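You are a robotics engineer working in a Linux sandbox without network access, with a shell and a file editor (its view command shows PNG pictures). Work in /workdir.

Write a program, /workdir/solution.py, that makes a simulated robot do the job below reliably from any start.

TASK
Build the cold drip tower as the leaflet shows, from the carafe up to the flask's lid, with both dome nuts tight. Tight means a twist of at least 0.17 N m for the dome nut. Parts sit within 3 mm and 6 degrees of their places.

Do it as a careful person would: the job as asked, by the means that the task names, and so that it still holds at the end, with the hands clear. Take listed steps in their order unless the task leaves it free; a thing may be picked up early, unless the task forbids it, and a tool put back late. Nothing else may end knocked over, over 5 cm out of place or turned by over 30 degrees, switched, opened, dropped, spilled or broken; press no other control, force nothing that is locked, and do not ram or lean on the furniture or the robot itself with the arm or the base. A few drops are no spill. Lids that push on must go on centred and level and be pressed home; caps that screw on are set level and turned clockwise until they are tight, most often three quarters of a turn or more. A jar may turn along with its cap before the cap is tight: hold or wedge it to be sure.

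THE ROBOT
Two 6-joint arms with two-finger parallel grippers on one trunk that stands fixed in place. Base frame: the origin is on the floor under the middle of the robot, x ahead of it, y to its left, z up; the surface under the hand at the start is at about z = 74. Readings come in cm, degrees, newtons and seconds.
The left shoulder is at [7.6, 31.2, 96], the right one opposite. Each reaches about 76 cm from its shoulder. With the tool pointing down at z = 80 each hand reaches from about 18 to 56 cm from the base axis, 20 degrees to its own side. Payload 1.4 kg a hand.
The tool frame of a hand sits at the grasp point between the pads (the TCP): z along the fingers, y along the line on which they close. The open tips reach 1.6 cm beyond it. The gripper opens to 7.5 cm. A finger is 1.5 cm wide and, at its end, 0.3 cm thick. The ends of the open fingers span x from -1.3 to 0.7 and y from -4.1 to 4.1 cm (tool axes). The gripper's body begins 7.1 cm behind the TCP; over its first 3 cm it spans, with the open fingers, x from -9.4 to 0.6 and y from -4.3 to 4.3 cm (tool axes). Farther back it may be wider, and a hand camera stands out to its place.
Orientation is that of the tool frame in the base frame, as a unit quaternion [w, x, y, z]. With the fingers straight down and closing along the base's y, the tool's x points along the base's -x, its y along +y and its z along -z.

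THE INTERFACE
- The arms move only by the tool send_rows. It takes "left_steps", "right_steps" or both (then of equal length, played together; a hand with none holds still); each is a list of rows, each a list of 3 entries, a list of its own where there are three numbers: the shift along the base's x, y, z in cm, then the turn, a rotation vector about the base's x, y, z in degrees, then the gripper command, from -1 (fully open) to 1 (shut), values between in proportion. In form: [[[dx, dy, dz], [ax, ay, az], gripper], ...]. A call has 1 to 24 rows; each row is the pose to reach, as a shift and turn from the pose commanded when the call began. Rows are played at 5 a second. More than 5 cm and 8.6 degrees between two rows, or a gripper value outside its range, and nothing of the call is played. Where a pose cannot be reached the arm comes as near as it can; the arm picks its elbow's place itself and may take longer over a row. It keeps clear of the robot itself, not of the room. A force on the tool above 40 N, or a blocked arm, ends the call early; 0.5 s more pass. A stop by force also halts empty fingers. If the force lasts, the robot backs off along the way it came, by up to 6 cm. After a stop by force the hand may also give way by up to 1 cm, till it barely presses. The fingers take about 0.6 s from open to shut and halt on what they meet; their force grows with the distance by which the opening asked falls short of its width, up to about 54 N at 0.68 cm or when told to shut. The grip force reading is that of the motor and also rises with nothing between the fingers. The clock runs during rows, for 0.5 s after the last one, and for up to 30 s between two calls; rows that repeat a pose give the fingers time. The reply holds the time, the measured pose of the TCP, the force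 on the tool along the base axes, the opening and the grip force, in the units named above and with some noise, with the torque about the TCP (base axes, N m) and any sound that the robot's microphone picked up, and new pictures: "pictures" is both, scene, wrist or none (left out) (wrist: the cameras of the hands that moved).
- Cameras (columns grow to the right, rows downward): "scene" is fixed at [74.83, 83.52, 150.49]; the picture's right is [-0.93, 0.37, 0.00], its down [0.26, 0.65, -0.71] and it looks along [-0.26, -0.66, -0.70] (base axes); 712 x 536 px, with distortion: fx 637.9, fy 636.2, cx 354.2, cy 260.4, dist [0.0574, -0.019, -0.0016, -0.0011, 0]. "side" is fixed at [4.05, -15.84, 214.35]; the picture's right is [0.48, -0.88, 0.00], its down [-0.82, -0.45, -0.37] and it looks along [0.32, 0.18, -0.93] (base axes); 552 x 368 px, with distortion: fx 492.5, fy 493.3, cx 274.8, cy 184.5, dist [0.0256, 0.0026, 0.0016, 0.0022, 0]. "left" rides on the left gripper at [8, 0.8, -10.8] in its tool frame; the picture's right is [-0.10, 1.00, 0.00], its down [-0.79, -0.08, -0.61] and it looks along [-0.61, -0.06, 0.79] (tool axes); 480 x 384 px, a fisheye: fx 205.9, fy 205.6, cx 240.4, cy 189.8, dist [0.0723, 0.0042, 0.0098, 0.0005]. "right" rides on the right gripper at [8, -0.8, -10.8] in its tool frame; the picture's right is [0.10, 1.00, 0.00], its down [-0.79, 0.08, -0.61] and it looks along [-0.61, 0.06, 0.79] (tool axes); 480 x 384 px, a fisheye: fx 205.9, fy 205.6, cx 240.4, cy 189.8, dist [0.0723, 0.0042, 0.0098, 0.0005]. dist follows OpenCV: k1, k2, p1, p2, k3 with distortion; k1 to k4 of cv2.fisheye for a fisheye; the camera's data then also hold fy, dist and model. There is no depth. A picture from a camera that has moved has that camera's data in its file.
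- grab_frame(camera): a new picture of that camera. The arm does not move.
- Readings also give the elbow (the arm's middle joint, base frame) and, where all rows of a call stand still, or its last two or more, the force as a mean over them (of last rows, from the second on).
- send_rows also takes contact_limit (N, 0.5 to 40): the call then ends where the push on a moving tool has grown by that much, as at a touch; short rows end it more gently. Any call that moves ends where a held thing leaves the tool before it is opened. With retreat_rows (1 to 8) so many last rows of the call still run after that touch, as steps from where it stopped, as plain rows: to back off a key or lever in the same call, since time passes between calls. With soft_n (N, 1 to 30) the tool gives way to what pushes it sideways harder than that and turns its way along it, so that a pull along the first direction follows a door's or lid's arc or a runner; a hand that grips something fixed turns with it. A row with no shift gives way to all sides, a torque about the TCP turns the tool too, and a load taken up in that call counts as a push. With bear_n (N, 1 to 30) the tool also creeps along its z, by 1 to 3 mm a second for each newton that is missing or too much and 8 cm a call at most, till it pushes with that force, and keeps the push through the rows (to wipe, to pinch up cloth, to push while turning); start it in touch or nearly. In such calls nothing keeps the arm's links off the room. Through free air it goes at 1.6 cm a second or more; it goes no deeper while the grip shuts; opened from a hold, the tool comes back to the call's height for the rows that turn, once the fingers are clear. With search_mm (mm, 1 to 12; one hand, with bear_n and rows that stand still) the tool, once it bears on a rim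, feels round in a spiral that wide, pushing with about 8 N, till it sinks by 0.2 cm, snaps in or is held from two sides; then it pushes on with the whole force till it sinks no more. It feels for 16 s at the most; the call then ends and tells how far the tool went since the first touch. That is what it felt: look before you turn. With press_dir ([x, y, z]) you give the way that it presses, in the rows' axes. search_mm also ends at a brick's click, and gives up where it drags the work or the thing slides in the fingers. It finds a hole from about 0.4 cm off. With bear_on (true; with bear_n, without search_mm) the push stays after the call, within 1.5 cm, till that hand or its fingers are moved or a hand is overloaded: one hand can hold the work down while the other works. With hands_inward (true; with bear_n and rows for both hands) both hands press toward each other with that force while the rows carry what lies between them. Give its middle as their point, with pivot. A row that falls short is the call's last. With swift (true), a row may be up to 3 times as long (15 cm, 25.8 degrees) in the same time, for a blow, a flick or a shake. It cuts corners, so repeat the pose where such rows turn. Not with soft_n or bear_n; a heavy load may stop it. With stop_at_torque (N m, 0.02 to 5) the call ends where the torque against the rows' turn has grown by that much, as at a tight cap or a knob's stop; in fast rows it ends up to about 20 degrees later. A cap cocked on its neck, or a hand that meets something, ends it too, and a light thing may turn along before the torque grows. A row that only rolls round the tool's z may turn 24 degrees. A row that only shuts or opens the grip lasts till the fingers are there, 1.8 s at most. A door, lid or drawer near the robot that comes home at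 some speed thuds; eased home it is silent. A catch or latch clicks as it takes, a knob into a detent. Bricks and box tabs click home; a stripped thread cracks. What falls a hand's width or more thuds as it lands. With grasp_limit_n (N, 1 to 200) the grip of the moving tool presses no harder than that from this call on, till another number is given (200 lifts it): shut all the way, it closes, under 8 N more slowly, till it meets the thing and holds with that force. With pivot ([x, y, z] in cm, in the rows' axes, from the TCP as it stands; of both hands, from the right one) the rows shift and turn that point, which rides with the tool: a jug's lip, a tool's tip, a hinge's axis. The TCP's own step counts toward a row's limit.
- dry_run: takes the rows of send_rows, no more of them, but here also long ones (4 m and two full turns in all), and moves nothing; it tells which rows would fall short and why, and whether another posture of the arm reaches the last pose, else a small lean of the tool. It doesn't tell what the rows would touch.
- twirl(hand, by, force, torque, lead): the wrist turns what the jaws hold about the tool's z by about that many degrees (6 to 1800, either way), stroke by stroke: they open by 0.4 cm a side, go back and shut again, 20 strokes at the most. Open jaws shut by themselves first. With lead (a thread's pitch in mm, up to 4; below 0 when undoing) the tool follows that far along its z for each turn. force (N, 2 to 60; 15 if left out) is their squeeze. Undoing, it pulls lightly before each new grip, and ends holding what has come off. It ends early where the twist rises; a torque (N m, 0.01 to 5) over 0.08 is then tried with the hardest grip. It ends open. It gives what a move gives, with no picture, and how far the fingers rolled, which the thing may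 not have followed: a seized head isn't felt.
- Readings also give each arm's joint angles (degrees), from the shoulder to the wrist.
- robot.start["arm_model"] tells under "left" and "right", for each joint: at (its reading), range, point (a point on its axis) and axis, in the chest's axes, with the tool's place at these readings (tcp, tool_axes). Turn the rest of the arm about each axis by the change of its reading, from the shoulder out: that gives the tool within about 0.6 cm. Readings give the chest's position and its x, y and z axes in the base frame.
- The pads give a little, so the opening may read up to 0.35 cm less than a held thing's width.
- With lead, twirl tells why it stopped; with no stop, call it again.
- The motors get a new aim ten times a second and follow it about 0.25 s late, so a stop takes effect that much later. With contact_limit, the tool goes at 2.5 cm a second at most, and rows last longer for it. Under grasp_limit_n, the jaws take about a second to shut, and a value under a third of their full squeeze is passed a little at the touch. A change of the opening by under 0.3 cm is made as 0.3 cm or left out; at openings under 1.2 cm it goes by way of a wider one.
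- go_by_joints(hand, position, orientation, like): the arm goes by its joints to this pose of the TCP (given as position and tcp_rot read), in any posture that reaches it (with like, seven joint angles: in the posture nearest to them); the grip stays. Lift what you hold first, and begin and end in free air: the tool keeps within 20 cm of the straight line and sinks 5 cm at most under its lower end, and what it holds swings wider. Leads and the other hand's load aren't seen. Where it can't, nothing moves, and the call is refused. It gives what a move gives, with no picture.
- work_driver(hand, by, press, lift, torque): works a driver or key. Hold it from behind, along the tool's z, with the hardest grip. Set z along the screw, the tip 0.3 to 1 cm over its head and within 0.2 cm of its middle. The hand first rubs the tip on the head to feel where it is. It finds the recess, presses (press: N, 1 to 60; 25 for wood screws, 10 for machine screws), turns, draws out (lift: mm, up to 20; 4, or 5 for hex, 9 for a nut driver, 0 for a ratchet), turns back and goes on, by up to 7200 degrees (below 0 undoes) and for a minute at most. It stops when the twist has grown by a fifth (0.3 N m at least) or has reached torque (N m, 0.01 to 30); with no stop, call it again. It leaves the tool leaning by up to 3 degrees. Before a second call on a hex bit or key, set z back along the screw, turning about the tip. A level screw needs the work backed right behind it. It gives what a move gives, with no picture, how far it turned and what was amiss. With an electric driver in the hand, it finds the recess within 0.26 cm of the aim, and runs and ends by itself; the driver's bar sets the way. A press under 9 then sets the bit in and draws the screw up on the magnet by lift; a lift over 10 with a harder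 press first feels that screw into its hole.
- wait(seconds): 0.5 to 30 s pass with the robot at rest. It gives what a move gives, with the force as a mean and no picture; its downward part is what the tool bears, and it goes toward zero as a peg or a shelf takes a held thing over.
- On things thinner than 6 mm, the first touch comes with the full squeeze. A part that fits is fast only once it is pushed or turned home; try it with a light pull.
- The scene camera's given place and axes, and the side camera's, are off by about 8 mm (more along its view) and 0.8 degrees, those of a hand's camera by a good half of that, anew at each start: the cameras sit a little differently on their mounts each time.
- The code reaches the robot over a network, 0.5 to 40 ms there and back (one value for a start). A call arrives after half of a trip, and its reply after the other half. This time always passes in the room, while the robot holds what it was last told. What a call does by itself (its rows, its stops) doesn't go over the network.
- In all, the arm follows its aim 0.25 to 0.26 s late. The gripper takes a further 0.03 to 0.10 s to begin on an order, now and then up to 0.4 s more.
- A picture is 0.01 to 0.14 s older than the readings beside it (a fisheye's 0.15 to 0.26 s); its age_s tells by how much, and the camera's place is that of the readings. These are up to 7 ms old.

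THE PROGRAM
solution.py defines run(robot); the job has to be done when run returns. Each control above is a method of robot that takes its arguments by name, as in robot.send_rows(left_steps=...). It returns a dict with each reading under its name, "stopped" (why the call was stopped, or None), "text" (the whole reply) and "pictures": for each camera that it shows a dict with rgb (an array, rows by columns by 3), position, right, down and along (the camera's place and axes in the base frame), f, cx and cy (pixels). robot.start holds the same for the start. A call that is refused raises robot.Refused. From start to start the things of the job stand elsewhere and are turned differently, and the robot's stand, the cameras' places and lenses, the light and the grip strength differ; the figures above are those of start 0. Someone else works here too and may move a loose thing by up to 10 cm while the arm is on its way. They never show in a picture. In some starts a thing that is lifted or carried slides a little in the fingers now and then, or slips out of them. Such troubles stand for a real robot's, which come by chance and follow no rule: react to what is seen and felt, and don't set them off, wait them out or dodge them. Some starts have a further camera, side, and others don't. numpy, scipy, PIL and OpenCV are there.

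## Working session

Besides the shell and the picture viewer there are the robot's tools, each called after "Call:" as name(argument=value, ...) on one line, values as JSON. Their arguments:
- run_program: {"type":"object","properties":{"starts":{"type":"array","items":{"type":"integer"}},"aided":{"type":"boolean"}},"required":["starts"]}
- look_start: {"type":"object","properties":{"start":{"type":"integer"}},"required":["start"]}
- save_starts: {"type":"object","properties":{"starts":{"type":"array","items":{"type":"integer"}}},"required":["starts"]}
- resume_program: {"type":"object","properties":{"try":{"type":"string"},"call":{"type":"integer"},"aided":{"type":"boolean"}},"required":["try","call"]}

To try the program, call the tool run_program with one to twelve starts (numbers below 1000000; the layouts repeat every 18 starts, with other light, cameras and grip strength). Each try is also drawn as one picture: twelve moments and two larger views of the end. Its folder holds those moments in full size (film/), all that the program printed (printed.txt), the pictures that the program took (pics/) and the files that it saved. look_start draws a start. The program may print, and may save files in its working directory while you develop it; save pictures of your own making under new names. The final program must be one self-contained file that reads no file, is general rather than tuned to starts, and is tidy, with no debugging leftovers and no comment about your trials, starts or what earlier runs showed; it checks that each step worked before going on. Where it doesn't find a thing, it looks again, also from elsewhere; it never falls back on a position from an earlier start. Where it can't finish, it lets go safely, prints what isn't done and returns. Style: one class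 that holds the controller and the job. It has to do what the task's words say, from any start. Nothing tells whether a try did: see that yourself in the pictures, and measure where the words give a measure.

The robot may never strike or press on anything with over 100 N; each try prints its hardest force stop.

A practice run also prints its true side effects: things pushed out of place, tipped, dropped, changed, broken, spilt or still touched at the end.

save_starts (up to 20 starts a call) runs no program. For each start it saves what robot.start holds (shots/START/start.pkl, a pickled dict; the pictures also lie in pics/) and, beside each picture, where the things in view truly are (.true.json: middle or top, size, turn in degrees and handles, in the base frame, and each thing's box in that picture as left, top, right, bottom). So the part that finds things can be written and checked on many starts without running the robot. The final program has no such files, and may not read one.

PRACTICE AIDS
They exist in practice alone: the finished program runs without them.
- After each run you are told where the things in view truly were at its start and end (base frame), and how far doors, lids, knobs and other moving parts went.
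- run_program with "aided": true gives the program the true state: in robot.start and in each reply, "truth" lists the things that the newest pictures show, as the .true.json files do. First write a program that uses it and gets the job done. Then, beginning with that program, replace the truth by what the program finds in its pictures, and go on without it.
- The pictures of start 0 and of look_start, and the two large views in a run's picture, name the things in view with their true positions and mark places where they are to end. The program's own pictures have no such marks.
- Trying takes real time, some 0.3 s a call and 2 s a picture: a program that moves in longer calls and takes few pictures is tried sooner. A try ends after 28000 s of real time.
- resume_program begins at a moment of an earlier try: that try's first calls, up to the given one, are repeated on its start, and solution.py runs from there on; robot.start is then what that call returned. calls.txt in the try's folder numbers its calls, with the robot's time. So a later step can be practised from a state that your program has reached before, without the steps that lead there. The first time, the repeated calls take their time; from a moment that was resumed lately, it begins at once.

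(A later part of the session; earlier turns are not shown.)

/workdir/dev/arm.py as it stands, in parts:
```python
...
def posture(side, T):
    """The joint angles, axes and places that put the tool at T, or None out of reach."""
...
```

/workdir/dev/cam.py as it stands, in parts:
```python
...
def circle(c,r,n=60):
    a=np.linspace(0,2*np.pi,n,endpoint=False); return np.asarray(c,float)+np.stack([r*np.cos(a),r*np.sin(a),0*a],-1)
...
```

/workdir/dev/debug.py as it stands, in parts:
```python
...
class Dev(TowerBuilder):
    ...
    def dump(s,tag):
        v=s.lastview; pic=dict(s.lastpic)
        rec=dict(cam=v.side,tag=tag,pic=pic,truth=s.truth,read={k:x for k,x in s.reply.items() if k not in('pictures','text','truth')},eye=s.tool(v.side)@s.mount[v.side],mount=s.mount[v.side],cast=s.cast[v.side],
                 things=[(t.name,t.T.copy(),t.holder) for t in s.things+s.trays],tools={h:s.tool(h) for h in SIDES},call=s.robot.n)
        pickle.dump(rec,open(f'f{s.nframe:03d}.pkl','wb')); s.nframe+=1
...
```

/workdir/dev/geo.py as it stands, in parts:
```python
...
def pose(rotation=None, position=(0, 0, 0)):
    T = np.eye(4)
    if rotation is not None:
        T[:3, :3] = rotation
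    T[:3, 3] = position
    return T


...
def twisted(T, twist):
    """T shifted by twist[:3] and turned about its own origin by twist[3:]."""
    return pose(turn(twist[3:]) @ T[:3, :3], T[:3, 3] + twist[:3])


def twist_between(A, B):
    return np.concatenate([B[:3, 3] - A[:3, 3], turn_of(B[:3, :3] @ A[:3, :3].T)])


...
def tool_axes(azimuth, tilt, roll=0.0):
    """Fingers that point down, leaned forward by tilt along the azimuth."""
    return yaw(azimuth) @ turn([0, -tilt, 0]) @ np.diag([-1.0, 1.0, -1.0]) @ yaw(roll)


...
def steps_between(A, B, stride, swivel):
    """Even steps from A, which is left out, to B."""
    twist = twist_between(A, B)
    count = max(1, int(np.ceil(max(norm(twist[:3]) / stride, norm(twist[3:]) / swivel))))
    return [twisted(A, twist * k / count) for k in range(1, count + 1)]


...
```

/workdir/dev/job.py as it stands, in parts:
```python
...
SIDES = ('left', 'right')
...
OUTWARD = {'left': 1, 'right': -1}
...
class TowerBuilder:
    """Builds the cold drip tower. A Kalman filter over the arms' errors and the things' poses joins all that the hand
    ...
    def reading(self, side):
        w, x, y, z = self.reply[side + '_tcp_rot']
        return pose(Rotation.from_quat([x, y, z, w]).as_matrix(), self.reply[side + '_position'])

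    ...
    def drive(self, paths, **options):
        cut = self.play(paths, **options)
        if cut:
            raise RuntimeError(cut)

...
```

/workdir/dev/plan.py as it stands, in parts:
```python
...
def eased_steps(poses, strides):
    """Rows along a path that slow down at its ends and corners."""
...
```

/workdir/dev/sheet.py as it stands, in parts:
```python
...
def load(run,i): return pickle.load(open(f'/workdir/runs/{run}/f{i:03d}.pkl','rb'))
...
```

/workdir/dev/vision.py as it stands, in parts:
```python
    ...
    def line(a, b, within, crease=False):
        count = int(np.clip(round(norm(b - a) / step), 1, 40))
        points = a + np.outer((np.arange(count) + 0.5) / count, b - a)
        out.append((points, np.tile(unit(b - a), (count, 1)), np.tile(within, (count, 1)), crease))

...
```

View /workdir/start0/pics/000_scene.png

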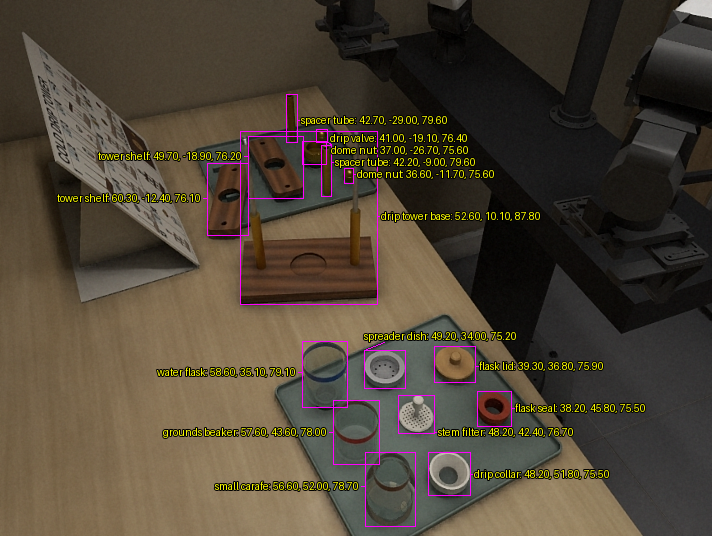

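```bash
cd /workdir; cat runs/012_start4/log.txt | cut -c1-210 | sed -n 1,140p; ls runs/012_start4 | grep -v '^f[0-9]'; ls v
```

```text
[3 4s]   f0 find l ['base']  
[3 4s]   f1 find l ['tray'] tray:0.65/54 tray [43.08 36.87] 88
[4 4s]   f1 find r ['base'] base:0.68/223 base err[-2.01 -1.66  0.  ] lean 0.0/0
[4 4s]   f2 find r ['tray']  
[7 8s]   f2 find r ['tray'] tray:0.71/70 tray [ 39.19 -23.99] 90
[9 12s]   f3 look l base:0.62/162 
[9 12s]   f4 find l ['flask', 'beaker', 'carafe'] flas:0.67/74 beak:0.63/79 cara:0.72/50 flask err[ 1.   -1.43  0.06] lean 0.4/0 | beaker err[ 1.59 -0.74  0.02] lean 0.5/0 | carafe err[ 2.49 -0.27 -0.02] lean 0
[9 12s]   f4 find l ['dish', 'collar', 'filter'] dish:0.78/63 coll:0.58/55 filt:0.90/48 dish err[ 0.33 -0.88  0.08] lean 0.3/0 | collar err[ 1.18  0.02 -0.  ] lean 0.2/0 | filter err[ 0.81 -0.5   0.05] lean 0.0
[9 12s]   f4 find l ['seal'] seal:0.74/47 seal err[ 0.52 -0.01  0.35] lean 3.3/0
[9 12s]   f4 find l ['lid'] lid:0.94/64 lid err[ 0.31 -0.33  0.15] lean 0.5/0
[11 14s]   f4 look r base:0.72/220 flas:0.84/46 
[11 14s]   f5 find r ['shelf', 'shelf'] shel:0.97/137 shel:0.96/119 shelf err[ 0.08 -0.21 -0.44] lean 0.4/0 | shelf err[ 0.05 -0.48 -0.43] lean 9.8/9
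[11 14s]   f5 find r ['spacer', 'spacer'] spac:1.00/60 spac:0.96/56 spacer err[-0.26  0.01  0.05] lean 0.1/0 | spacer err[ 0.05 -0.16  0.05] lean 0.1/0
[11 14s]   f5 find r ['valve'] valv:0.94/60 valve err[-0.07 -0.13 -0.02] lean 0.2/0
[11 14s]   f5 find r ['nut', 'nut'] nut:1.00/42 nut:1.00/44 nut err[-0.16  0.   -0.02] lean 0.0/0 | nut err[ 0.14 -0.01 -0.02] lean 0.0/0
[11 14s] == saved 0
[11 14s] pick carafe left az -19 tilt 45
[13 19s]   f5 look l beak:0.87/135 flas:0.92/86 filt:0.87/24 dish:0.92/29 cara:0.90/157 err[ 0.35 -0.61  0.35] lean 1.0/0
[17 23s]   f6 look l coll:0.98/112 beak:0.75/60 filt:0.86/105 flas:0.83/82 cara:0.94/95 err[ 0.32 -0.67  0.15] lean 0.8/0
[25 31s]   f7 look l coll:1.00/78 beak:0.92/120 filt:0.84/95 flas:0.86/87 cara:0.87/102 err[ 0.2  -0.76  0.2 ] lean 1.2/2
[25 31s]  gap 5.77 grip moved [-0.01 -0.06 -0.14  0.26 -1.26 -0.7 ]
[25 31s] seat carafe
[29 44s]   f8 look l spac:0.78/64 flas:0.96/84 shel:0.49/112 shel:0.55/101 base:0.85/218 cara:0.77/107 err[ 0.68 -1.26  0.28] lean 3.6/6
[30 44s]   f9 look r spac:0.94/84 nut:0.97/39 flas:0.53/26 base:0.84/207 cara:0.56/10 err[ 0.63 -1.05  0.17] lean 3.7/6
[30 44s]    miss [ 8.4  -1.77 -8.62 -2.17 -3.03  0.  ] true [-8.4  1.7 10.4] F [-0.3, 2.1, -0.4] lag [ 0.28 -0.13  0.36] gap 5.77
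[37 52s]   f10 look l flas:0.93/30 shel:0.94/97 shel:0.84/112 base:0.88/333 cara:0.89/108 err[ 0.57 -0.95  0.09] lean 1.0/3
[38 52s]   f11 look r spac:0.95/84 nut:0.87/38 flas:- base:0.82/180 cara:- err[ 0.59 -0.92  0.06] lean 1.0/3
[38 52s]    miss [ 0.17 -0.03 -0.91 -0.34 -0.92  0.  ] true [-0.3  0.1  2.7] F [0.7, -1.3, -1.3] lag [ 0.43 -0.17  0.9 ] gap 5.77
[44 56s]   f12 look l flas:0.95/28 shel:0.89/95 shel:0.87/112 base:0.87/331 cara:0.82/65 err[ 0.58 -0.87  0.06] lean 0.2/2
[45 56s]   f13 look r spac:0.98/84 nut:1.00/40 flas:- base:0.85/180 cara:- err[ 0.59 -0.85  0.04] lean 0.1/2
[45 56s]    miss [ 0.   -0.03 -0.9   0.12  0.09 -0.  ] true [-0.2  0.1  2.7] F [-0.2, -0.2, -1.1] lag [ 0.46 -0.27  0.81] gap 5.77
[47 58s]   f14 look l flas:0.96/19 shel:0.95/91 shel:0.86/113 base:0.90/328 cara:0.85/101 err[ 0.58 -0.83  0.01] lean 0.7/1
[48 58s]   f15 look r spac:0.98/84 nut:0.98/41 flas:- base:0.82/177 cara:- err[ 0.59 -0.82 -0.01] lean 0.7/1
[48 58s]    miss [-0.23  0.18 -0.25  0.42  0.5  -0.  ] true [ 0.  -0.1  2.1] F [-0.6, -0.2, -0.6] lag [ 0.26 -0.02  0.21] gap 5.77
[54 63s]   f16 look l flas:0.95/29 shel:0.93/93 shel:0.89/112 base:0.90/335 cara:0.85/65 err[ 0.61 -0.82 -0.02] lean 0.2/2
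[55 63s]   f17 look r spac:0.94/84 nut:0.93/41 flas:- base:0.89/180 cara:- err[ 0.61 -0.81 -0.03] lean 0.2/2
[55 63s]    miss [-0.01 -0.03 -1.13  0.15  0.02 -0.  ] true [-0.2  0.1  3. ] F [1.7, -1.6, -0.4] lag [ 0.25 -0.2   0.55] gap 5.77
[57 64s]   f18 look l flas:0.98/20 shel:0.93/93 shel:0.91/114 base:0.90/327 cara:0.90/100 err[ 0.58 -0.88 -0.03] lean 0.3/1
[58 64s]   f19 look r spac:0.92/84 nut:0.98/41 flas:- base:0.87/177 cara:- err[ 0.59 -0.88 -0.03] lean 0.3/1
[58 64s]    miss [-0.11  0.02 -0.13 -0.01  0.31  0.  ] true [-0.1  0.1  2. ] F [1.1, -0.5, -0.4] lag [ 0.2  -0.05  0.12] gap 5.77
[60 66s]   f20 look l flas:0.98/19 shel:0.95/91 shel:0.88/113 base:0.87/325 cara:0.91/101 err[ 0.51 -0.83  0.02] lean 0.8/1
[61 66s]   f21 look r spac:0.95/85 nut:0.93/41 flas:- base:0.90/176 cara:- err[ 0.51 -0.83  0.01] lean 0.8/1
[61 66s]    miss [-0.17  0.11  0.12  0.37  0.71 -0.  ] true [0.  0.  1.7] F [0.1, 0.1, -0.3] lag [ 0.07  0.04 -0.08] gap 5.77
[61 66s] let go
[64 69s]   f22 look l spac:0.99/76 flas:0.92/47 shel:0.92/112 shel:0.76/119 base:0.90/232 cara:0.94/66 err[ 0.5  -0.85 -0.03] lean 0.7/0
[65 69s]   f23 look r spac:0.98/85 nut:1.00/41 flas:0.64/29 base:0.91/203 cara:0.96/36 err[ 0.37 -0.81 -0.  ] lean 0.4/0
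[65 69s]    miss [ 0.04  0.02  0.24 -0.41  0.02  0.  ] true [0.  0.  1.6] F [2.2, -0.7, -0.6] lag [-0.15 -0.13  0.25] gap 7.25
[65 69s] == saved 1
[65 69s] pick collar left az 1 tilt 36
[68 76s]   f24 look l seal:0.90/98 filt:0.79/121 flas:0.86/49 beak:0.78/24 coll:0.85/171 err[ 0.28 -0.57  0.08] lean 0.2/0
[71 78s]   f25 look l seal:0.81/121 filt:0.75/130 beak:- flas:0.77/67 coll:0.74/186 err[ 0.29 -0.57  0.08] lean 0.2/0
[80 87s]   f26 look l seal:0.94/88 filt:0.84/117 flas:0.85/74 beak:0.72/20 coll:0.78/150 err[ 0.22 -0.58  0.06] lean 0.7/1
[80 87s]  gap 4.91 grip moved [ 0.05  0.01  0.03  0.13  0.24 -0.18]
[80 87s] seat collar
[84 96s]   f27 look l base:0.94/238 flas:0.94/87 spac:0.96/56 shel:0.97/110 cara:0.94/84 coll:0.63/178 err[ 0.17 -0.67  0.25] lean 1.2/1
[85 96s]   f28 look r spac:1.00/33 base:0.93/205 flas:0.93/28 cara:0.84/48 coll:0.49/32 err[ 0.18 -0.66  0.25] lean 1.2/1
[85 96s]    miss [ 7.   -2.02 -9.66 -0.5   1.04  0.  ] true [-6.9  1.9 17.1] F [-0.7, 1.6, 0.0] lag [ 0.26 -0.19  0.14] gap 4.91
[88 100s]   f29 look l base:0.90/358 spac:1.00/36 shel:0.90/139 shel:0.93/107 cara:0.94/97 coll:0.63/180 err[ 0.14 -0.67  0.18] lean 1.1/2
[89 100s]   f30 look r spac:1.00/33 base:0.89/180 flas:0.85/19 cara:0.87/46 coll:0.64/47 err[ 0.23 -0.69  0.13] lean 1.1/2
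[89 100s]    miss [-0.02  0.02 -1.33 -0.62 -0.87  0.  ] true [ 0.1 -0.1  8.9] F [0.2, -0.3, -0.1] lag [ 0.04  0.2  -0.11] gap 4.91
[91 102s]   f31 look l base:0.89/362 spac:1.00/35 shel:0.88/142 shel:0.93/106 cara:0.97/49 coll:0.59/162 err[ 0.16 -0.73  0.14] lean 1.0/1
[92 102s]   f32 look r spac:1.00/33 base:0.92/181 flas:0.90/15 cara:0.80/20 coll:0.71/36 err[ 0.13 -0.73  0.15] lean 0.9/1
[92 102s]    miss [-0.1   0.06 -0.14  0.33 -0.82  0.  ] true [0.2 0.  7.7] F [-0.7, -0.9, 4.3] lag [-0.14  0.22 -0.65] gap 4.91
[94 103s]   f33 look l base:0.89/361 spac:1.00/35 shel:0.89/142 shel:0.91/105 cara:0.97/49 coll:0.63/135 err[ 0.14 -0.74  0.12] lean 0.9/1
[95 103s]   f34 look r spac:1.00/33 base:0.91/181 flas:0.73/14 cara:0.79/20 coll:0.72/38 err[ 0.17 -0.74  0.11] lean 0.9/1
[95 103s]    miss [-0.2   0.05 -0.09 -0.13 -0.86  0.  ] true [0.2 0.  7.7] F [-1.5, 0.2, 5.8] lag [-0.29  0.27 -1.09] gap 4.91
[95 103s] let go
[98 106s]   f35 look l base:0.88/260 flas:0.94/56 spac:0.95/64 shel:0.96/106 cara:0.90/42 coll:0.71/109 err[ 0.34 -0.81  0.04] lean 0.7/0
[99 106s]   f36 look r spac:1.00/33 base:0.92/202 flas:0.96/28 cara:0.87/20 coll:0.84/58 err[ 0.29 -0.79  0.06] lean 0.4/0
[99 106s]    miss [-0.03 -0.02 -0.04 -0.44 -0.02  0.  ] true [0.  0.  7.7] F [1.4, -2.4, -0.9] lag [-0.16 -0.04  0.23] gap 6.42
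[99 106s] == saved 2
[99 106s] pick shelf right az 23 tilt 33
[101 110s]   f37 look r spac:0.97/38 valv:0.81/198 spac:0.96/100 shel:0.91/120 shel:0.86/257 err[ 0.13 -0.78 -0.04] lean 0.3/0
[104 112s]   f38 look r valv:0.80/210 spac:0.95/86 shel:0.74/87 base:0.93/169 shel:0.88/255 err[ 0.01 -0.76  0.04] lean 0.2/0
[113 125s]   f39 look r spac:0.97/36 valv:0.87/144 spac:0.98/103 shel:- shel:0.93/232 err[ 0.08 -0.74  0.03] lean 0.4/1
[113 125s]  gap 2.6 grip moved [-0.2   0.01  0.33  0.75 -0.49  0.97]
[113 125s] seat shelf
[116 135s]   f40 look r cara:0.75/17 shel:0.98/92 flas:0.87/67 coll:0.88/66 base:0.93/226 shel:0.94/231 err[ 0.24 -0.68  0.01] lean 0.5/1
[117 135s]   f41 look l cara:- shel:0.92/76 spac:0.84/38 coll:0.85/49 base:0.95/95 shel:0.97/133 err[ 0.21 -0.65  0.02] lean 0.6/1
[117 135s]    miss [  1.32   1.08 -17.33   0.56  -0.29  -0.08] true [-1.2 -1.1 30.9] F [-0.8, 0.1, -1.2] lag [ 0.1   0.46 -0.11] gap 2.6
[122 139s]   f42 look r cara:1.00/14 shel:1.00/81 flas:0.91/72 coll:0.90/74 base:0.93/199 shel:0.93/230 err[ 0.17 -0.67  0.06] lean 0.1/0
[123 139s]   f43 look l cara:- shel:0.88/75 spac:0.84/38 coll:0.88/49 base:0.96/81 shel:0.93/133 err[ 0.17 -0.66  0.04] lean 0.2/0
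[123 139s]    miss [  0.05  -0.01 -14.85  -0.03   0.17  -0.08] true [ 0.1  0.  28.4] F [-0.5, -0.3, -1.0] lag [0.18 0.13 0.43] gap 2.6
[125 141s]   f44 look r cara:0.97/19 shel:1.00/83 flas:0.89/72 coll:0.91/78 base:0.88/222 shel:0.91/227 err[ 0.21 -0.73  0.13] lean 0.2/0
[126 141s]   f45 look l cara:- shel:0.90/51 spac:0.84/38 coll:0.82/49 base:0.97/73 shel:0.97/125 err[ 0.22 -0.71  0.11] lean 0.2/0
[126 141s]    miss [ -0.01  -0.06 -12.72   0.01   0.25  -0.05] true [ 0.1  0.1 26.2] F [1.6, 2.1, 1.4] lag [0.15 0.08 0.45] gap 2.6
[128 143s]   f46 look r cara:0.95/25 shel:0.97/91 coll:0.75/94 flas:0.89/77 base:0.91/286 shel:0.96/218 err[ 0.22 -0.74  0.11] lean 0.2/0
[129 143s]   f47 look l cara:- shel:1.00/10 spac:0.84/38 coll:0.76/34 base:0.90/54 shel:0.95/97 err[ 0.23 -0.71  0.09] lean 0.2/0
[129 143s]    miss [ 0.08  0.04 -7.4   0.13  0.21 -0.02] true [ 0.   0.  20.9] F [1.1, 2.5, -0.1] lag [0.17 0.12 0.78] gap 2.6
[131 146s]   f48 look r cara:0.99/34 coll:0.70/146 shel:0.98/88 flas:0.89/80 base:0.91/304 shel:0.93/216 err[ 0.22 -0.73  0.1 ] lean 0.9/1
[132 146s]   f49 look l cara:- shel:0.99/43 spac:0.89/38 coll:0.85/13 base:0.88/47 shel:0.88/77 err[ 0.23 -0.7   0.08] lean 0.8/1
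[132 146s]    miss [-0.02  0.02 -3.29 -0.57  0.62 -0.11] true [ 0.1  0.  16.8] F [0.6, 0.4, -0.7] lag [ 0.15  0.11 -0.1 ] gap 2.6
[134 147s]   f50 look r cara:0.98/41 coll:0.74/99 shel:0.96/91 flas:0.91/78 base:0.87/315 shel:0.93/217 err[ 0.25 -0.69  0.07] lean 0.2/0
[135 147s]   f51 look l cara:- shel:0.97/38 spac:0.89/38 coll:- base:0.90/50 shel:0.81/41 err[ 0.25 -0.68  0.06] lean 0.2/0
[135 147s]    miss [-0.04  0.02  0.03 -0.18  0.16  0.13] true [ 0.1  0.  13.5] F [-0.9, 0.5, 2.1] lag [ 0.18 -0.   -0.38] gap 2.6
[135 147s] let go
[138 151s]   f52 look r cara:0.90/31 shel:0.98/123 coll:0.49/68 flas:0.90/71 base:0.92/238 shel:0.91/184 err[ 0.26 -0.67  0.07] lean 0.5/0
[139 151s]   f53 look l cara:- shel:0.90/72 spac:1.00/24 coll:- base:0.96/61 shel:0.85/84 err[ 0.29 -0.65  0.04] lean 0.4/0
[139 151s]    miss [-0.07 -0.02  0.05 -0.08  0.39  0.04] true [ 0.1  0.  13.5] F [2.2, 1.0, 0.7] lag [-0.08 -0.01  0.02] gap 0.86
[139 151s] == saved 3
[139 151s] pick beaker left az -29 tilt 45
[141 155s]   f54 look l filt:0.97/61 flas:0.86/96 dish:0.90/121 shel:0.95/74 beak:0.95/163 err[ 0.3  -0.55 -0.  ] lean 0.3/0
[144 157s]   f55 look l filt:0.95/117 flas:0.75/37 dish:0.86/130 base:0.88/182 beak:0.85/132 err[ 0.32 -0.57 -0.03] lean 0.2/0
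[151 165s]   f56 look l filt:0.98/83 flas:0.85/62 dish:0.87/150 base:0.83/180 beak:0.81/117 err[ 0.42 -0.61 -0.13] lean 0.8/1
[151 165s]  gap 5.51 grip moved [-0.04  0.07 -0.06 -0.4   0.07  0.18]
[151 165s] seat beaker
[155 177s]   f57 look l base:0.86/192 cara:0.94/28 flas:0.96/51 coll:0.43/59 shel:0.86/212 beak:0.78/125 err[ 0.4  -0.72 -0.04] lean 1.3/1
[156 177s]   f58 look r base:0.84/147 cara:- coll:- flas:- shel:0.89/128 beak:0.86/30 err[ 0.25 -0.7  -0.02] lean 1.1/1
[156 177s]    miss [ 2.17 -0.45 -4.14 -0.44 -1.01  0.  ] true [-2.1  0.5  4.2] F [-1.6, 1.1, -0.4] lag [ 0.24 -0.43  0.58] gap 5.51
[159 179s]   f59 look l base:0.81/210 cara:0.96/32 coll:0.78/81 flas:0.93/35 shel:0.84/241 beak:0.81/117 err[ 0.39 -0.73 -0.05] lean 0.5/1
[160 179s]   f60 look r base:0.90/129 cara:- coll:- flas:- shel:0.79/125 beak:0.70/37 err[ 0.32 -0.71 -0.03] lean 0.5/1
[160 179s]    miss [ 0.16  0.08 -1.84 -0.09 -0.47  0.  ] true [-0.2  0.   1.9] F [-0.1, 0.6, -1.0] lag [ 0.22 -0.14  0.1 ] gap 5.51
[166 184s]   f61 look l base:0.80/207 cara:0.95/34 coll:0.78/83 flas:0.94/31 shel:0.82/244 beak:0.77/119 err[ 0.3  -0.67  0.  ] lean 0.1/0
[167 184s]   f62 look r base:0.85/129 cara:- coll:- flas:0.73/10 shel:0.79/125 beak:0.74/38 err[ 0.28 -0.67 -0.  ] lean 0.1/0
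[167 184s]    miss [-0.03  0.05 -1.57 -0.11 -0.01  0.  ] true [0.  0.  1.6] F [0.8, -2.2, -0.8] lag [ 0.29 -0.09  0.51] gap 5.51
[169 186s]   f63 look l base:0.82/213 cara:0.95/36 coll:0.78/89 flas:0.94/32 shel:0.80/244 beak:0.80/112 err[ 0.31 -0.74 -0.06] lean 0.3/0
[170 186s]   f64 look r base:0.88/128 cara:- coll:- flas:0.70/13 shel:0.71/125 beak:0.91/34 err[ 0.24 -0.72 -0.04] lean 0.5/0
[170 186s]    miss [-0.2   0.09 -0.81  0.01  0.45 -0.  ] true [0.2 0.  0.9] F [-1.1, 1.1, 4.1] lag [ 0.13  0.05 -0.4 ] gap 5.51
[172 188s]   f65 look l base:0.79/205 cara:0.96/36 coll:0.77/97 flas:0.95/26 shel:0.82/248 beak:0.72/82 err[ 0.5  -0.73 -0.02] lean 1.1/4
[173 188s]   f66 look r base:0.88/128 cara:- coll:- flas:- shel:0.72/127 beak:0.77/36 err[ 0.31 -0.7  -0.06] lean 1.8/4
[173 188s]    miss [-0.34  0.19 -0.89  0.4  -1.77  0.  ] true [ 0.4 -0.1  1. ] F [-4.2, 2.9, 5.9] lag [-0.18  0.12 -1.47] gap 5.49
[175 190s]   f67 look l base:0.83/194 cara:0.96/35 coll:0.74/104 shel:0.96/92 shel:0.88/253 beak:0.44/126 err[ 0.47 -0.79 -0.19] lean 1.7/9
[176 190s]   f68 look r base:0.88/129 cara:- coll:- flas:0.77/12 shel:0.71/125 beak:0.66/37 err[ 0.54 -0.71 -0.51] lean 2.9/9
[176 190s]    miss [-0.94  0.35 -0.54  2.72 -0.86  0.  ] true [ 0.7 -0.1  1.1] F [-4.7, 2.4, 11.2] lag [-0.7   0.34 -2.63] gap 5.49
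[178 191s]   f69 look l base:0.86/186 cara:0.93/36 coll:0.76/114 shel:0.92/109 shel:0.85/255 beak:0.42/79 err[ 0.66 -0.71 -0.44] lean 3.0/8
[179 191s]   f70 look r base:0.88/128 cara:- coll:- flas:0.78/12 shel:0.71/123 beak:0.74/37 err[ 0.62 -0.66 -0.54] lean 3.8/8
[179 191s]    miss [-1.01  0.36 -0.41  3.74  0.48 -0.  ] true [ 0.6 -0.1  0.9] F [-3.6, 2.2, 9.4] lag [-1.18  0.62 -3.42] gap 5.49
[181 193s]   f71 look l base:0.84/204 cara:0.92/40 coll:0.68/125 shel:0.96/111 shel:0.48/255 beak:0.37/106 err[ 0.63 -0.66 -0.55] lean 2.6/8
[182 193s]   f72 look r base:0.85/129 cara:- coll:- flas:- shel:0.57/116 beak:0.73/34 err[ 0.62 -0.49 -0.66] lean 5.2/8
[182 193s]    miss [-0.8   0.18  0.61  5.22  0.19 -0.  ] true [ 0.4 -0.1  0. ] F [0.3, 0.7, 4.1] lag [-1.58  0.99 -3.18] gap 5.49
[182 193s] let go
[183 194s] CUT left hand out of reach, approached as far as the arm can
[185 196s]   f73 look l base:0.90/227 cara:0.89/36 spac:0.98/49 flas:0.91/83 shel:0.62/159 beak:0.92/83 err[ 0.78 -0.74  0.12] lean 0.2/0
[186 196s]   f74 look r base:0.89/146 cara:- coll:- flas:0.72/13 shel:0.74/125 beak:0.84/66 err[ 0.31 -0.69 -0.04] lean 0.5/0
[186 196s]    miss [ 0.09  0.06  0.08  0.14  0.45 -0.  ] true [-0.1  0.   0. ] F [1.3, -0.8, 0.3] lag [ 1.43 -0.66  3.67] gap 6.97
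[186 196s] == saved 4
[186 196s] pick filter left az 14 tilt 26
[189 201s]   f75 look l lid:0.85/81 seal:0.80/135 flas:0.79/44 dish:0.84/158 filt:0.76/127 err[ 0.23 -0.56  0.09] lean 0.2/0
[191 203s]   f76 look l lid:0.92/72 flas:0.81/69 seal:0.80/98 dish:0.85/168 filt:0.90/102 err[ 0.21 -0.57  0.09] lean 0.2/0
[195 207s]   f77 look l lid:0.90/88 flas:0.91/95 seal:0.87/125 dish:0.84/154 filt:0.91/96 err[ 0.2  -0.5   0.09] lean 0.9/1
calls.txt
film
film.png
log.txt
pics
printed.txt
solution.py
state_0.pkl
state_1.pkl
state_2.pkl
state_3.pkl
state_4.pkl
state_end.pkl
filter.png
leaf10.png
s.png
s1.png
scenes0.png
scenes1.png
valve.png
```

View /workdir/v/leaf10.png

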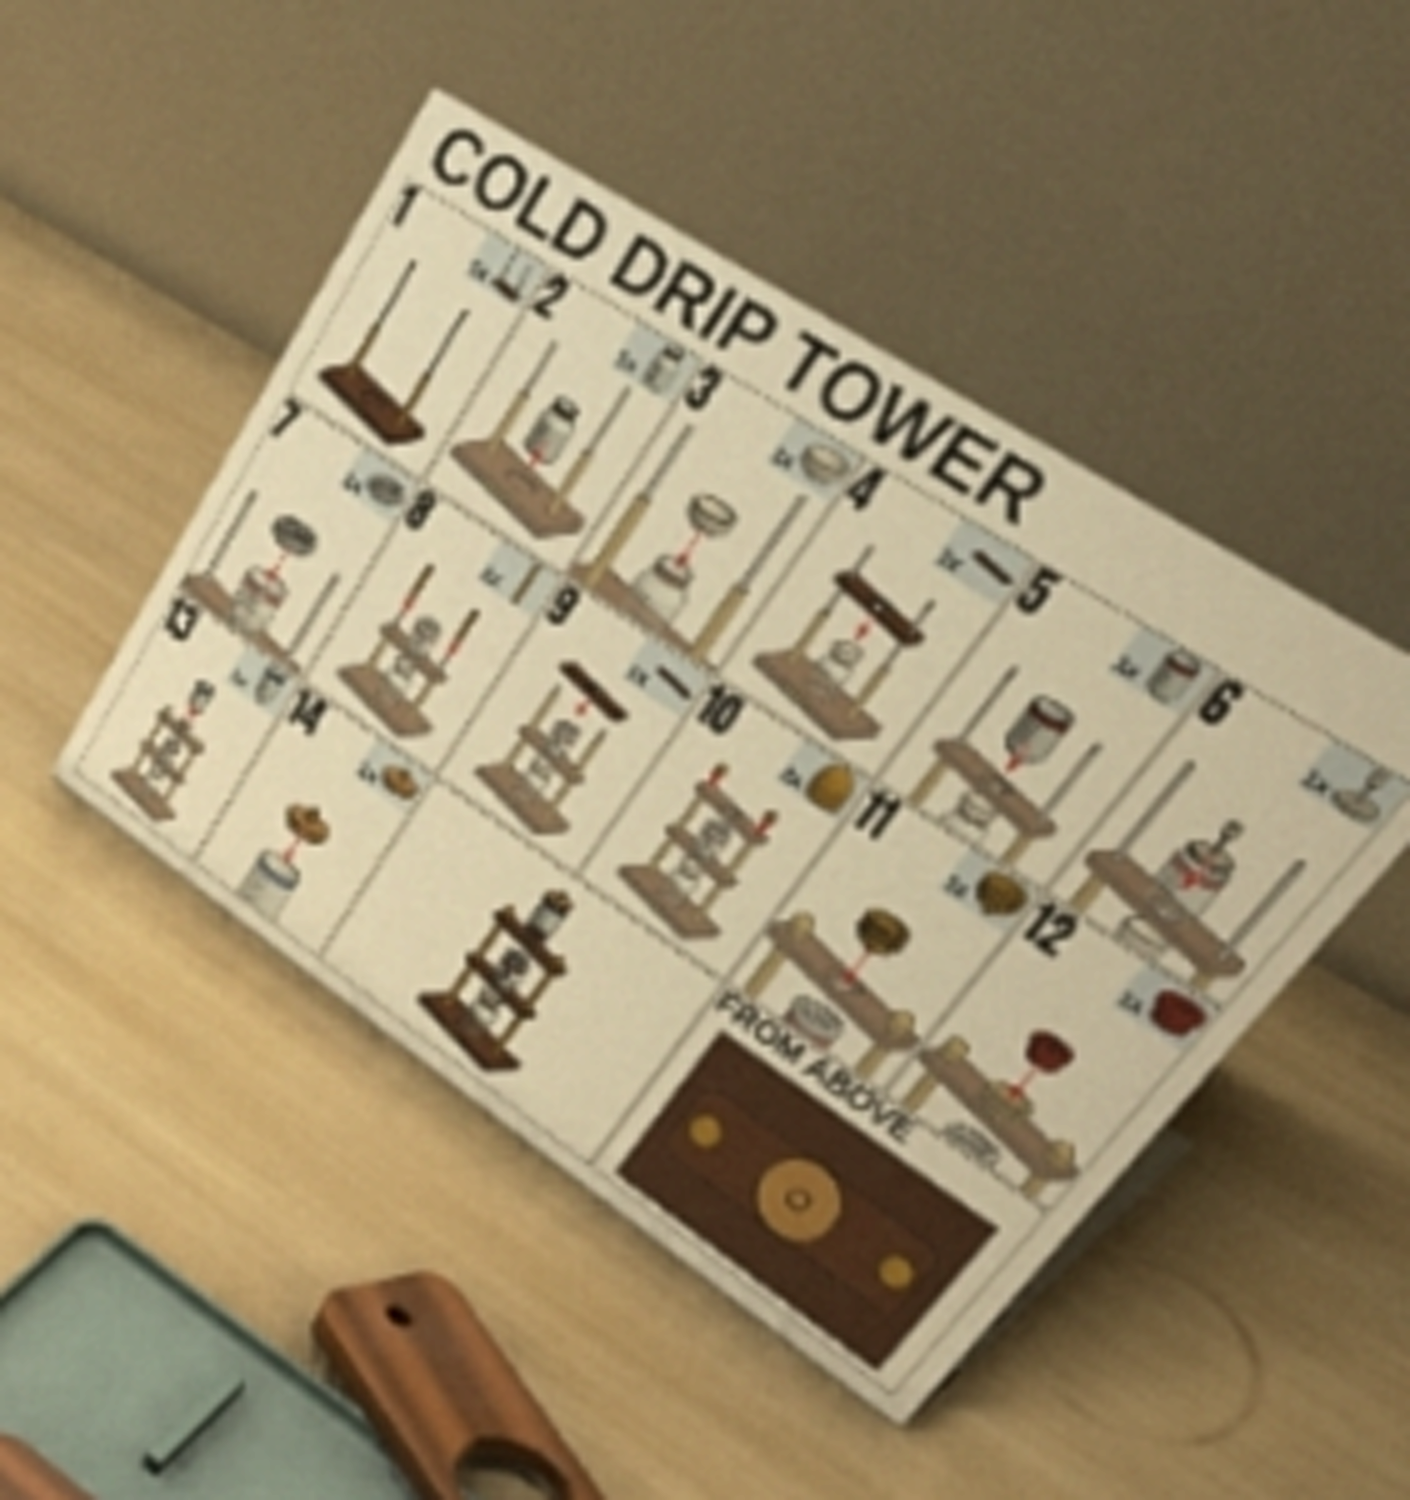

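```bash
cd /workdir; cat runs/012_start4/calls.txt | sed -n 160,200p | cut -c1-200; python3 -c "
import json
d=json.load(open('shots/4/pics/000_scene.true.json'))
for t in d['things']: print({k:v for k,v in t.items() if k!='box'})
"
```

```text
160 179.6 s grab_frame
161 180.7 s send_rows
162 181.6 s send_rows
163 182.5 s send_rows
164 183.4 s send_rows
165 184.3 s send_rows
166 184.3 s grab_frame
167 184.5 s grab_frame
168 186.1 s send_rows
169 186.2 s grab_frame
170 186.3 s grab_frame
171 188.1 s send_rows
172 188.1 s grab_frame
173 188.3 s grab_frame
174 189.7 s send_rows
175 189.7 s grab_frame
176 189.9 s grab_frame
177 191.1 s send_rows
178 191.1 s grab_frame
179 191.3 s grab_frame
180 192.6 s send_rows
181 192.6 s grab_frame
182 192.8 s grab_frame
183 194.2 s send_rows
184 196.1 s send_rows
185 196.1 s grab_frame
186 196.3 s grab_frame
187 197.9 s send_rows
188 201.4 s send_rows
189 201.4 s grab_frame
190 202.7 s send_rows
191 202.7 s grab_frame
192 205.2 s send_rows
193 206.1 s send_rows
194 207.4 s send_rows
195 207.4 s grab_frame
196 209.3 s send_rows
197 214.6 s send_rows
198 215.8 s send_rows
199 215.8 s grab_frame
200 215.9 s grab_frame
{'name': 'drip tower base', 'centre': [43.0, 4.6, 87.8], 'size': [22.0, 13.0, 27.6], 'yaw': 84.0, 'tilt': 0, 'foot_top_z': [74.0, 101.6]}
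{'name': 'small carafe', 'centre': [46.5, 45.6, 78.7], 'size': [5.8, 5.8, 8.6], 'yaw': -89.0, 'tilt': 0, 'foot_top_z': [74.4, 83.0]}
{'name': 'drip collar', 'centre': [37.0, 45.5, 75.5], 'size': [5.0, 5.0, 2.2], 'yaw': -89.0, 'tilt': 0, 'foot_top_z': [74.4, 76.6]}
{'name': 'tower shelf', 'centre': [54.3, -20.3, 75.9], 'size': [19.0, 5.8, 1.2], 'yaw': 100.0, 'tilt': 9, 'foot_top_z': [74.7, 77.2]}
{'name': 'tower shelf', 'centre': [41.3, -23.1, 76.2], 'size': [19.0, 5.8, 1.2], 'yaw': -89.0, 'tilt': 0, 'foot_top_z': [75.6, 76.8]}
{'name': 'spacer tube', 'centre': [33.9, -13.3, 79.6], 'size': [1.6, 1.5, 10.5], 'yaw': -89.0, 'tilt': 0, 'foot_top_z': [74.4, 84.9]}
{'name': 'spacer tube', 'centre': [34.3, -33.3, 79.6], 'size': [1.6, 1.5, 10.5], 'yaw': -89.0, 'tilt': 0, 'foot_top_z': [74.4, 84.9]}
{'name': 'grounds beaker', 'centre': [46.7, 37.1, 78.0], 'size': [5.6, 5.6, 7.2], 'yaw': -89.0, 'tilt': 0, 'foot_top_z': [74.4, 81.6]}
{'name': 'stem filter', 'centre': [37.2, 37.0, 76.7], 'size': [4.8, 4.8, 4.7], 'yaw': -89.0, 'tilt': 0, 'foot_top_z': [74.4, 79.1]}
{'name': 'spreader dish', 'centre': [37.3, 28.5, 75.2], 'size': [5.8, 5.8, 1.7], 'yaw': -89.0, 'tilt': 0, 'foot_top_z': [74.4, 76.1]}
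{'name': 'drip valve', 'centre': [32.6, -23.3, 76.4], 'size': [5.0, 5.0, 4.0], 'yaw': -89.0, 'tilt': 0, 'foot_top_z': [74.4, 78.4]}
{'name': 'flask seal', 'centre': [27.6, 41.3, 75.5], 'size': [4.4, 4.4, 2.3], 'yaw': -89.0, 'tilt': 0, 'foot_top_z': [74.4, 76.7]}
{'name': 'water flask', 'centre': [46.8, 28.6, 79.1], 'size': [5.8, 5.8, 9.5], 'yaw': -89.0, 'tilt': 0, 'foot_top_z': [74.4, 83.9]}
{'name': 'flask lid', 'centre': [27.7, 32.3, 75.9], 'size': [5.9, 5.9, 3.1], 'yaw': -89.0, 'tilt': 0, 'foot_top_z': [74.4, 77.5]}
{'name': 'dome nut', 'centre': [28.2, -15.9, 75.6], 'size': [2.4, 2.4, 2.4], 'yaw': 91.0, 'tilt': 0, 'foot_top_z': [74.4, 76.8]}
{'name': 'dome nut', 'centre': [28.6, -30.9, 75.6], 'size': [2.4, 2.4, 2.4], 'yaw': 91.0, 'tilt': 0, 'foot_top_z': [74.4, 76.8]}
```

```bash
cd /workdir; cat solution.py; cat > solution.py <<'EOF'
import os
os.environ['OMP_NUM_THREADS']=os.environ['OPENBLAS_NUM_THREADS']='1'
import sys,pickle; sys.path.insert(0,'/workdir/dev')
from job import *
def run(robot):
    b=TowerBuilder(robot); rng=np.random.default_rng(0); log=[]
    b.drive({side: eased_steps([T, pose(tool_axes(0, 25), [*T[:2, 3], 108])], 4.0) for side, T in b.command.items()})
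    for x,z,tilt in ((42,108,45),(50,108,45)):
        home={s:pose(tool_axes(-10*k,tilt),[x,24*k,z]) for s,k in OUTWARD.items()}
        b.drive({s:eased_steps([b.command[s],T],4.0)+[T] for s,T in home.items()})
        for i in range(45):
            P={}
            for s in SIDES:
                sc=rng.choice([.08,.2,.5])
                tw=rng.standard_normal(6)*sc*[1,1,1.5,1.5,1.5,1.5]+.25*twist_between(b.command[s],home[s])
                rows=steps_between(b.command[s],twisted(b.command[s],tw),.5,2); P[s]=rows+rows[-1:]
            b.drive(P)
            log.append({s:(b.command[s].copy(),b.reading(s),b.reply[s+'_joint angles'],b.reply[s+'_contact_force'],b.reply[s+'_torque']) for s in SIDES})
    pickle.dump(log,open('log.pkl','wb'))
EOF
```

```text
import os; os.environ['OMP_NUM_THREADS']=os.environ['OPENBLAS_NUM_THREADS']='1'
import sys; sys.path.insert(0,'/workdir/dev')
import debug
def run(robot): debug.run(robot)
```

Call:
run_program(starts=[4,22], aided=true)

```text
start 4: the program ran to its end; ended at 105 s after 93 calls; force stops 0; side effects: none; picture: runs/013_start4/film.png
truly, at the start (base frame, cm): drip tower base middle [43.0, 4.6, 87.8], turned 84.0 degrees; small carafe middle [46.5, 45.6, 78.7], turned -89.0 degrees; drip collar middle [37.0, 45.5, 75.5], turned -89.0 degrees; tower shelf middle [54.3, -20.3, 75.9], turned 100.0 degrees; tower shelf middle [41.3, -23.1, 76.2], turned -89.0 degrees; spacer tube middle [33.9, -13.3, 79.6], turned -89.0 degrees; spacer tube middle [34.3, -33.3, 79.6], turned -89.0 degrees; grounds beaker middle [46.7, 37.1, 78.0], turned -89.0 degrees; stem filter middle [37.2, 37.0, 76.7], turned -89.0 degrees; spreader dish middle [37.3, 28.5, 75.2], turned -89.0 degrees; drip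 valve middle [32.6, -23.3, 76.4], turned -89.0 degrees; flask seal middle [27.6, 41.3, 75.5], turned -89.0 degrees; water flask middle [46.8, 28.6, 79.1], turned -89.0 degrees; flask lid middle [27.7, 32.3, 75.9], turned -89.0 degrees; dome nut middle [28.2, -15.9, 75.6], turned 91.0 degrees; dome nut middle [28.6, -30.9, 75.6], turned 91.0 degrees
truly, at the end (base frame, cm): drip tower base middle [43.0, 4.6, 87.8], turned 84.0 degrees; small carafe middle [46.5, 45.6, 78.7], turned -89.0 degrees; drip collar middle [37.0, 45.5, 75.5], turned -89.0 degrees; tower shelf middle [54.3, -20.3, 75.9], turned 100.0 degrees; tower shelf middle [41.3, -23.1, 76.2], turned -89.0 degrees; spacer tube middle [33.9, -13.3, 79.6], turned -89.0 degrees; spacer tube middle [34.3, -33.3, 79.6], turned -89.0 degrees; grounds beaker middle [46.7, 37.1, 78.0], turned -89.0 degrees; stem filter middle [37.2, 37.0, 76.7], turned -89.0 degrees; spreader dish middle [37.3, 28.5, 75.2], turned -89.0 degrees; drip valve middle [32.6, -23.3, 76.4], turned -89.0 degrees; flask seal middle [27.6, 41.3, 75.5], turned -89.0 degrees; water flask middle [46.8, 28.6, 79.1], turned -89.0 degrees; flask lid middle [27.7, 32.3, 75.9], turned -89.0 degrees; dome nut middle [28.2, -15.9, 75.6], turned 91.0 degrees; dome nut middle [28.6, -30.9, 75.6], turned 91.0 degrees

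start 22: the program ran to its end; ended at 105 s after 93 calls; force stops 0; side effects: none; picture: runs/013_start22/film.png
truly, at the start (base frame, cm): drip tower base middle [43.0, 4.6, 87.8], turned 84.0 degrees; small carafe middle [46.5, 45.6, 78.7], turned -89.0 degrees; drip collar middle [37.0, 45.5, 75.5], turned -89.0 degrees; tower shelf middle [54.3, -20.3, 75.9], turned 100.0 degrees; tower shelf middle [41.3, -23.1, 76.2], turned -89.0 degrees; spacer tube middle [33.9, -13.3, 79.6], turned -89.0 degrees; spacer tube middle [34.3, -33.3, 79.6], turned -89.0 degrees; grounds beaker middle [46.6, 37.1, 78.0], turned -89.0 degrees; stem filter middle [37.1, 37.0, 76.7], turned -89.0 degrees; spreader dish middle [37.3, 28.5, 75.2], turned -89.0 degrees; drip valve middle [32.6, -23.3, 76.4], turned -89.0 degrees; flask seal middle [27.6, 41.3, 75.5], turned -89.0 degrees; water flask middle [46.8, 28.6, 79.1], turned -89.0 degrees; flask lid middle [27.7, 32.3, 75.9], turned -89.0 degrees; dome nut middle [28.2, -15.9, 75.6], turned 91.0 degrees; dome nut middle [28.6, -30.9, 75.6], turned 91.0 degrees
truly, at the end (base frame, cm): drip tower base middle [43.0, 4.6, 87.8], turned 84.0 degrees; small carafe middle [46.5, 45.6, 78.7], turned -89.0 degrees; drip collar middle [37.0, 45.5, 75.5], turned -89.0 degrees; tower shelf middle [54.3, -20.3, 75.9], turned 100.0 degrees; tower shelf middle [41.3, -23.1, 76.2], turned -89.0 degrees; spacer tube middle [33.9, -13.3, 79.6], turned -89.0 degrees; spacer tube middle [34.3, -33.3, 79.6], turned -89.0 degrees; grounds beaker middle [46.6, 37.1, 78.0], turned -89.0 degrees; stem filter middle [37.1, 37.0, 76.7], turned -89.0 degrees; spreader dish middle [37.3, 28.5, 75.2], turned -89.0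 degrees; drip valve middle [32.6, -23.3, 76.4], turned -89.0 degrees; flask seal middle [27.6, 41.3, 75.5], turned -89.0 degrees; water flask middle [46.8, 28.6, 79.1], turned -89.0 degrees; flask lid middle [27.7, 32.3, 75.9], turned -89.0 degrees; dome nut middle [28.2, -15.9, 75.6], turned 91.0 degrees; dome nut middle [28.6, -30.9, 75.6], turned 91.0 degrees
```

```bash
cd /workdir/dev; cat > fr.py <<'EOF'
from job import *
import pickle,sys
np.set_printoptions(precision=2,suppress=True,linewidth=200)
W,H=300,220
ims=[]
for run in ('013_start4','013_start22'):
    L=pickle.load(open(f'../runs/{run}/log.pkl','rb'))
    for s in SIDES:
        C=np.array([posture(s,l[s][0]).angles for l in L]); Q=np.array([posture(s,l[s][1]).angles for l in L])
        J=np.array([l[s][2] for l in L])
        lag=C-Q; d=np.diff(Q,axis=0)
        print(run,s,'J3 reading range',J[:,2].min(),J[:,2].max())
        row=[]
        for j in range(6):
            im=np.full((H,W,3),255,np.uint8); cv2.line(im,(W//2,0),(W//2,H),(200,200,200)); cv2.line(im,(0,H//2),(W,H//2),(200,200,200))
            sc=100 if j<3 else 50
            for k in range(len(d)):
                if k==44: continue
                cv2.circle(im,(int(W/2+d[k,j]*80),int(H/2-lag[k+1,j]*sc)),2,(255,0,0) if k<44 else (0,0,255),-1)
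            cv2.putText(im,f'{run[-2:]} {s} J{j} +-{H/2/sc:.1f}',(2,12),0,.4,(0,0,0)); cv2.rectangle(im,(0,0),(W-1,H-1),(0,0,0)); row.append(im)
            out=[]
            for sl in (slice(0,44),slice(45,None)):
                dd,ll=d[sl,j],lag[1:][sl,j]
                p,n=ll[dd>.08],ll[dd<-.08]
                out.append('w %.2f s %.2f sd %.2f %.2f'%((p.mean()-n.mean())/2,(p.mean()+n.mean())/2,p.std(),n.std()))
            print('  J',j,' | '.join(out))
        ims.append(np.hstack(row))
cv2.imwrite('../v/s.png',np.vstack(ims))
EOF
python3 fr.py
```

```text
013_start4 left J3 reading range 0.0 0.0
  J 0 w 0.11 s 0.01 sd 0.10 0.13 | w 0.08 s -0.04 sd 0.11 0.12
  J 1 w 0.23 s -0.04 sd 0.21 0.19 | w 0.28 s -0.02 sd 0.17 0.21
  J 2 w 0.25 s 0.02 sd 0.28 0.25 | w 0.19 s -0.00 sd 0.35 0.36
  J 3 w 0.19 s -0.08 sd 0.29 0.20 | w 0.14 s -0.11 sd 0.31 0.32
  J 4 w 0.08 s 0.00 sd 0.21 0.28 | w 0.14 s 0.03 sd 0.20 0.14
  J 5 w 0.13 s -0.01 sd 0.16 0.15 | w 0.14 s -0.07 sd 0.16 0.15
013_start4 right J3 reading range 0.0 0.0
  J 0 w 0.12 s -0.02 sd 0.18 0.18 | w 0.10 s 0.07 sd 0.13 0.11
  J 1 w 0.24 s 0.01 sd 0.27 0.25 | w 0.11 s -0.04 sd 0.26 0.19
  J 2 w 0.40 s 0.02 sd 0.22 0.35 | w 0.10 s 0.12 sd 0.32 0.36
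  J 3 w 0.24 s -0.10 sd 0.26 0.16 | w 0.12 s -0.15 sd 0.31 0.28
  J 4 w 0.16 s 0.10 sd 0.27 0.22 | w 0.16 s -0.01 sd 0.17 0.20
  J 5 w 0.14 s -0.05 sd 0.18 0.14 | w 0.17 s 0.01 sd 0.15 0.15
013_start22 left J3 reading range 0.0 0.0
  J 0 w 0.12 s 0.01 sd 0.17 0.14 | w 0.09 s -0.03 sd 0.11 0.09
  J 1 w 0.25 s 0.13 sd 0.14 0.12 | w 0.23 s 0.16 sd 0.22 0.33
  J 2 w 0.28 s -0.18 sd 0.18 0.29 | w 0.28 s -0.30 sd 0.29 0.29
  J 3 w 0.20 s 0.08 sd 0.36 0.21 | w 0.25 s 0.20 sd 0.24 0.24
  J 4 w 0.17 s -0.03 sd 0.26 0.21 | w 0.09 s 0.01 sd 0.23 0.19
  J 5 w 0.12 s 0.08 sd 0.18 0.15 | w 0.17 s 0.01 sd 0.13 0.17
013_start22 right J3 reading range 0.0 0.0
  J 0 w 0.13 s 0.07 sd 0.12 0.12 | w 0.11 s 0.10 sd 0.09 0.12
  J 1 w 0.18 s 0.02 sd 0.23 0.22 | w 0.22 s -0.00 sd 0.14 0.14
  J 2 w 0.31 s -0.13 sd 0.29 0.23 | w 0.10 s 0.01 sd 0.30 0.26
  J 3 w 0.26 s 0.02 sd 0.23 0.23 | w 0.08 s -0.09 sd 0.23 0.25
  J 4 w 0.16 s -0.04 sd 0.22 0.23 | w 0.21 s -0.03 sd 0.15 0.20
  J 5 w 0.14 s 0.07 sd 0.18 0.17 | w 0.16 s 0.09 sd 0.16 0.17
```

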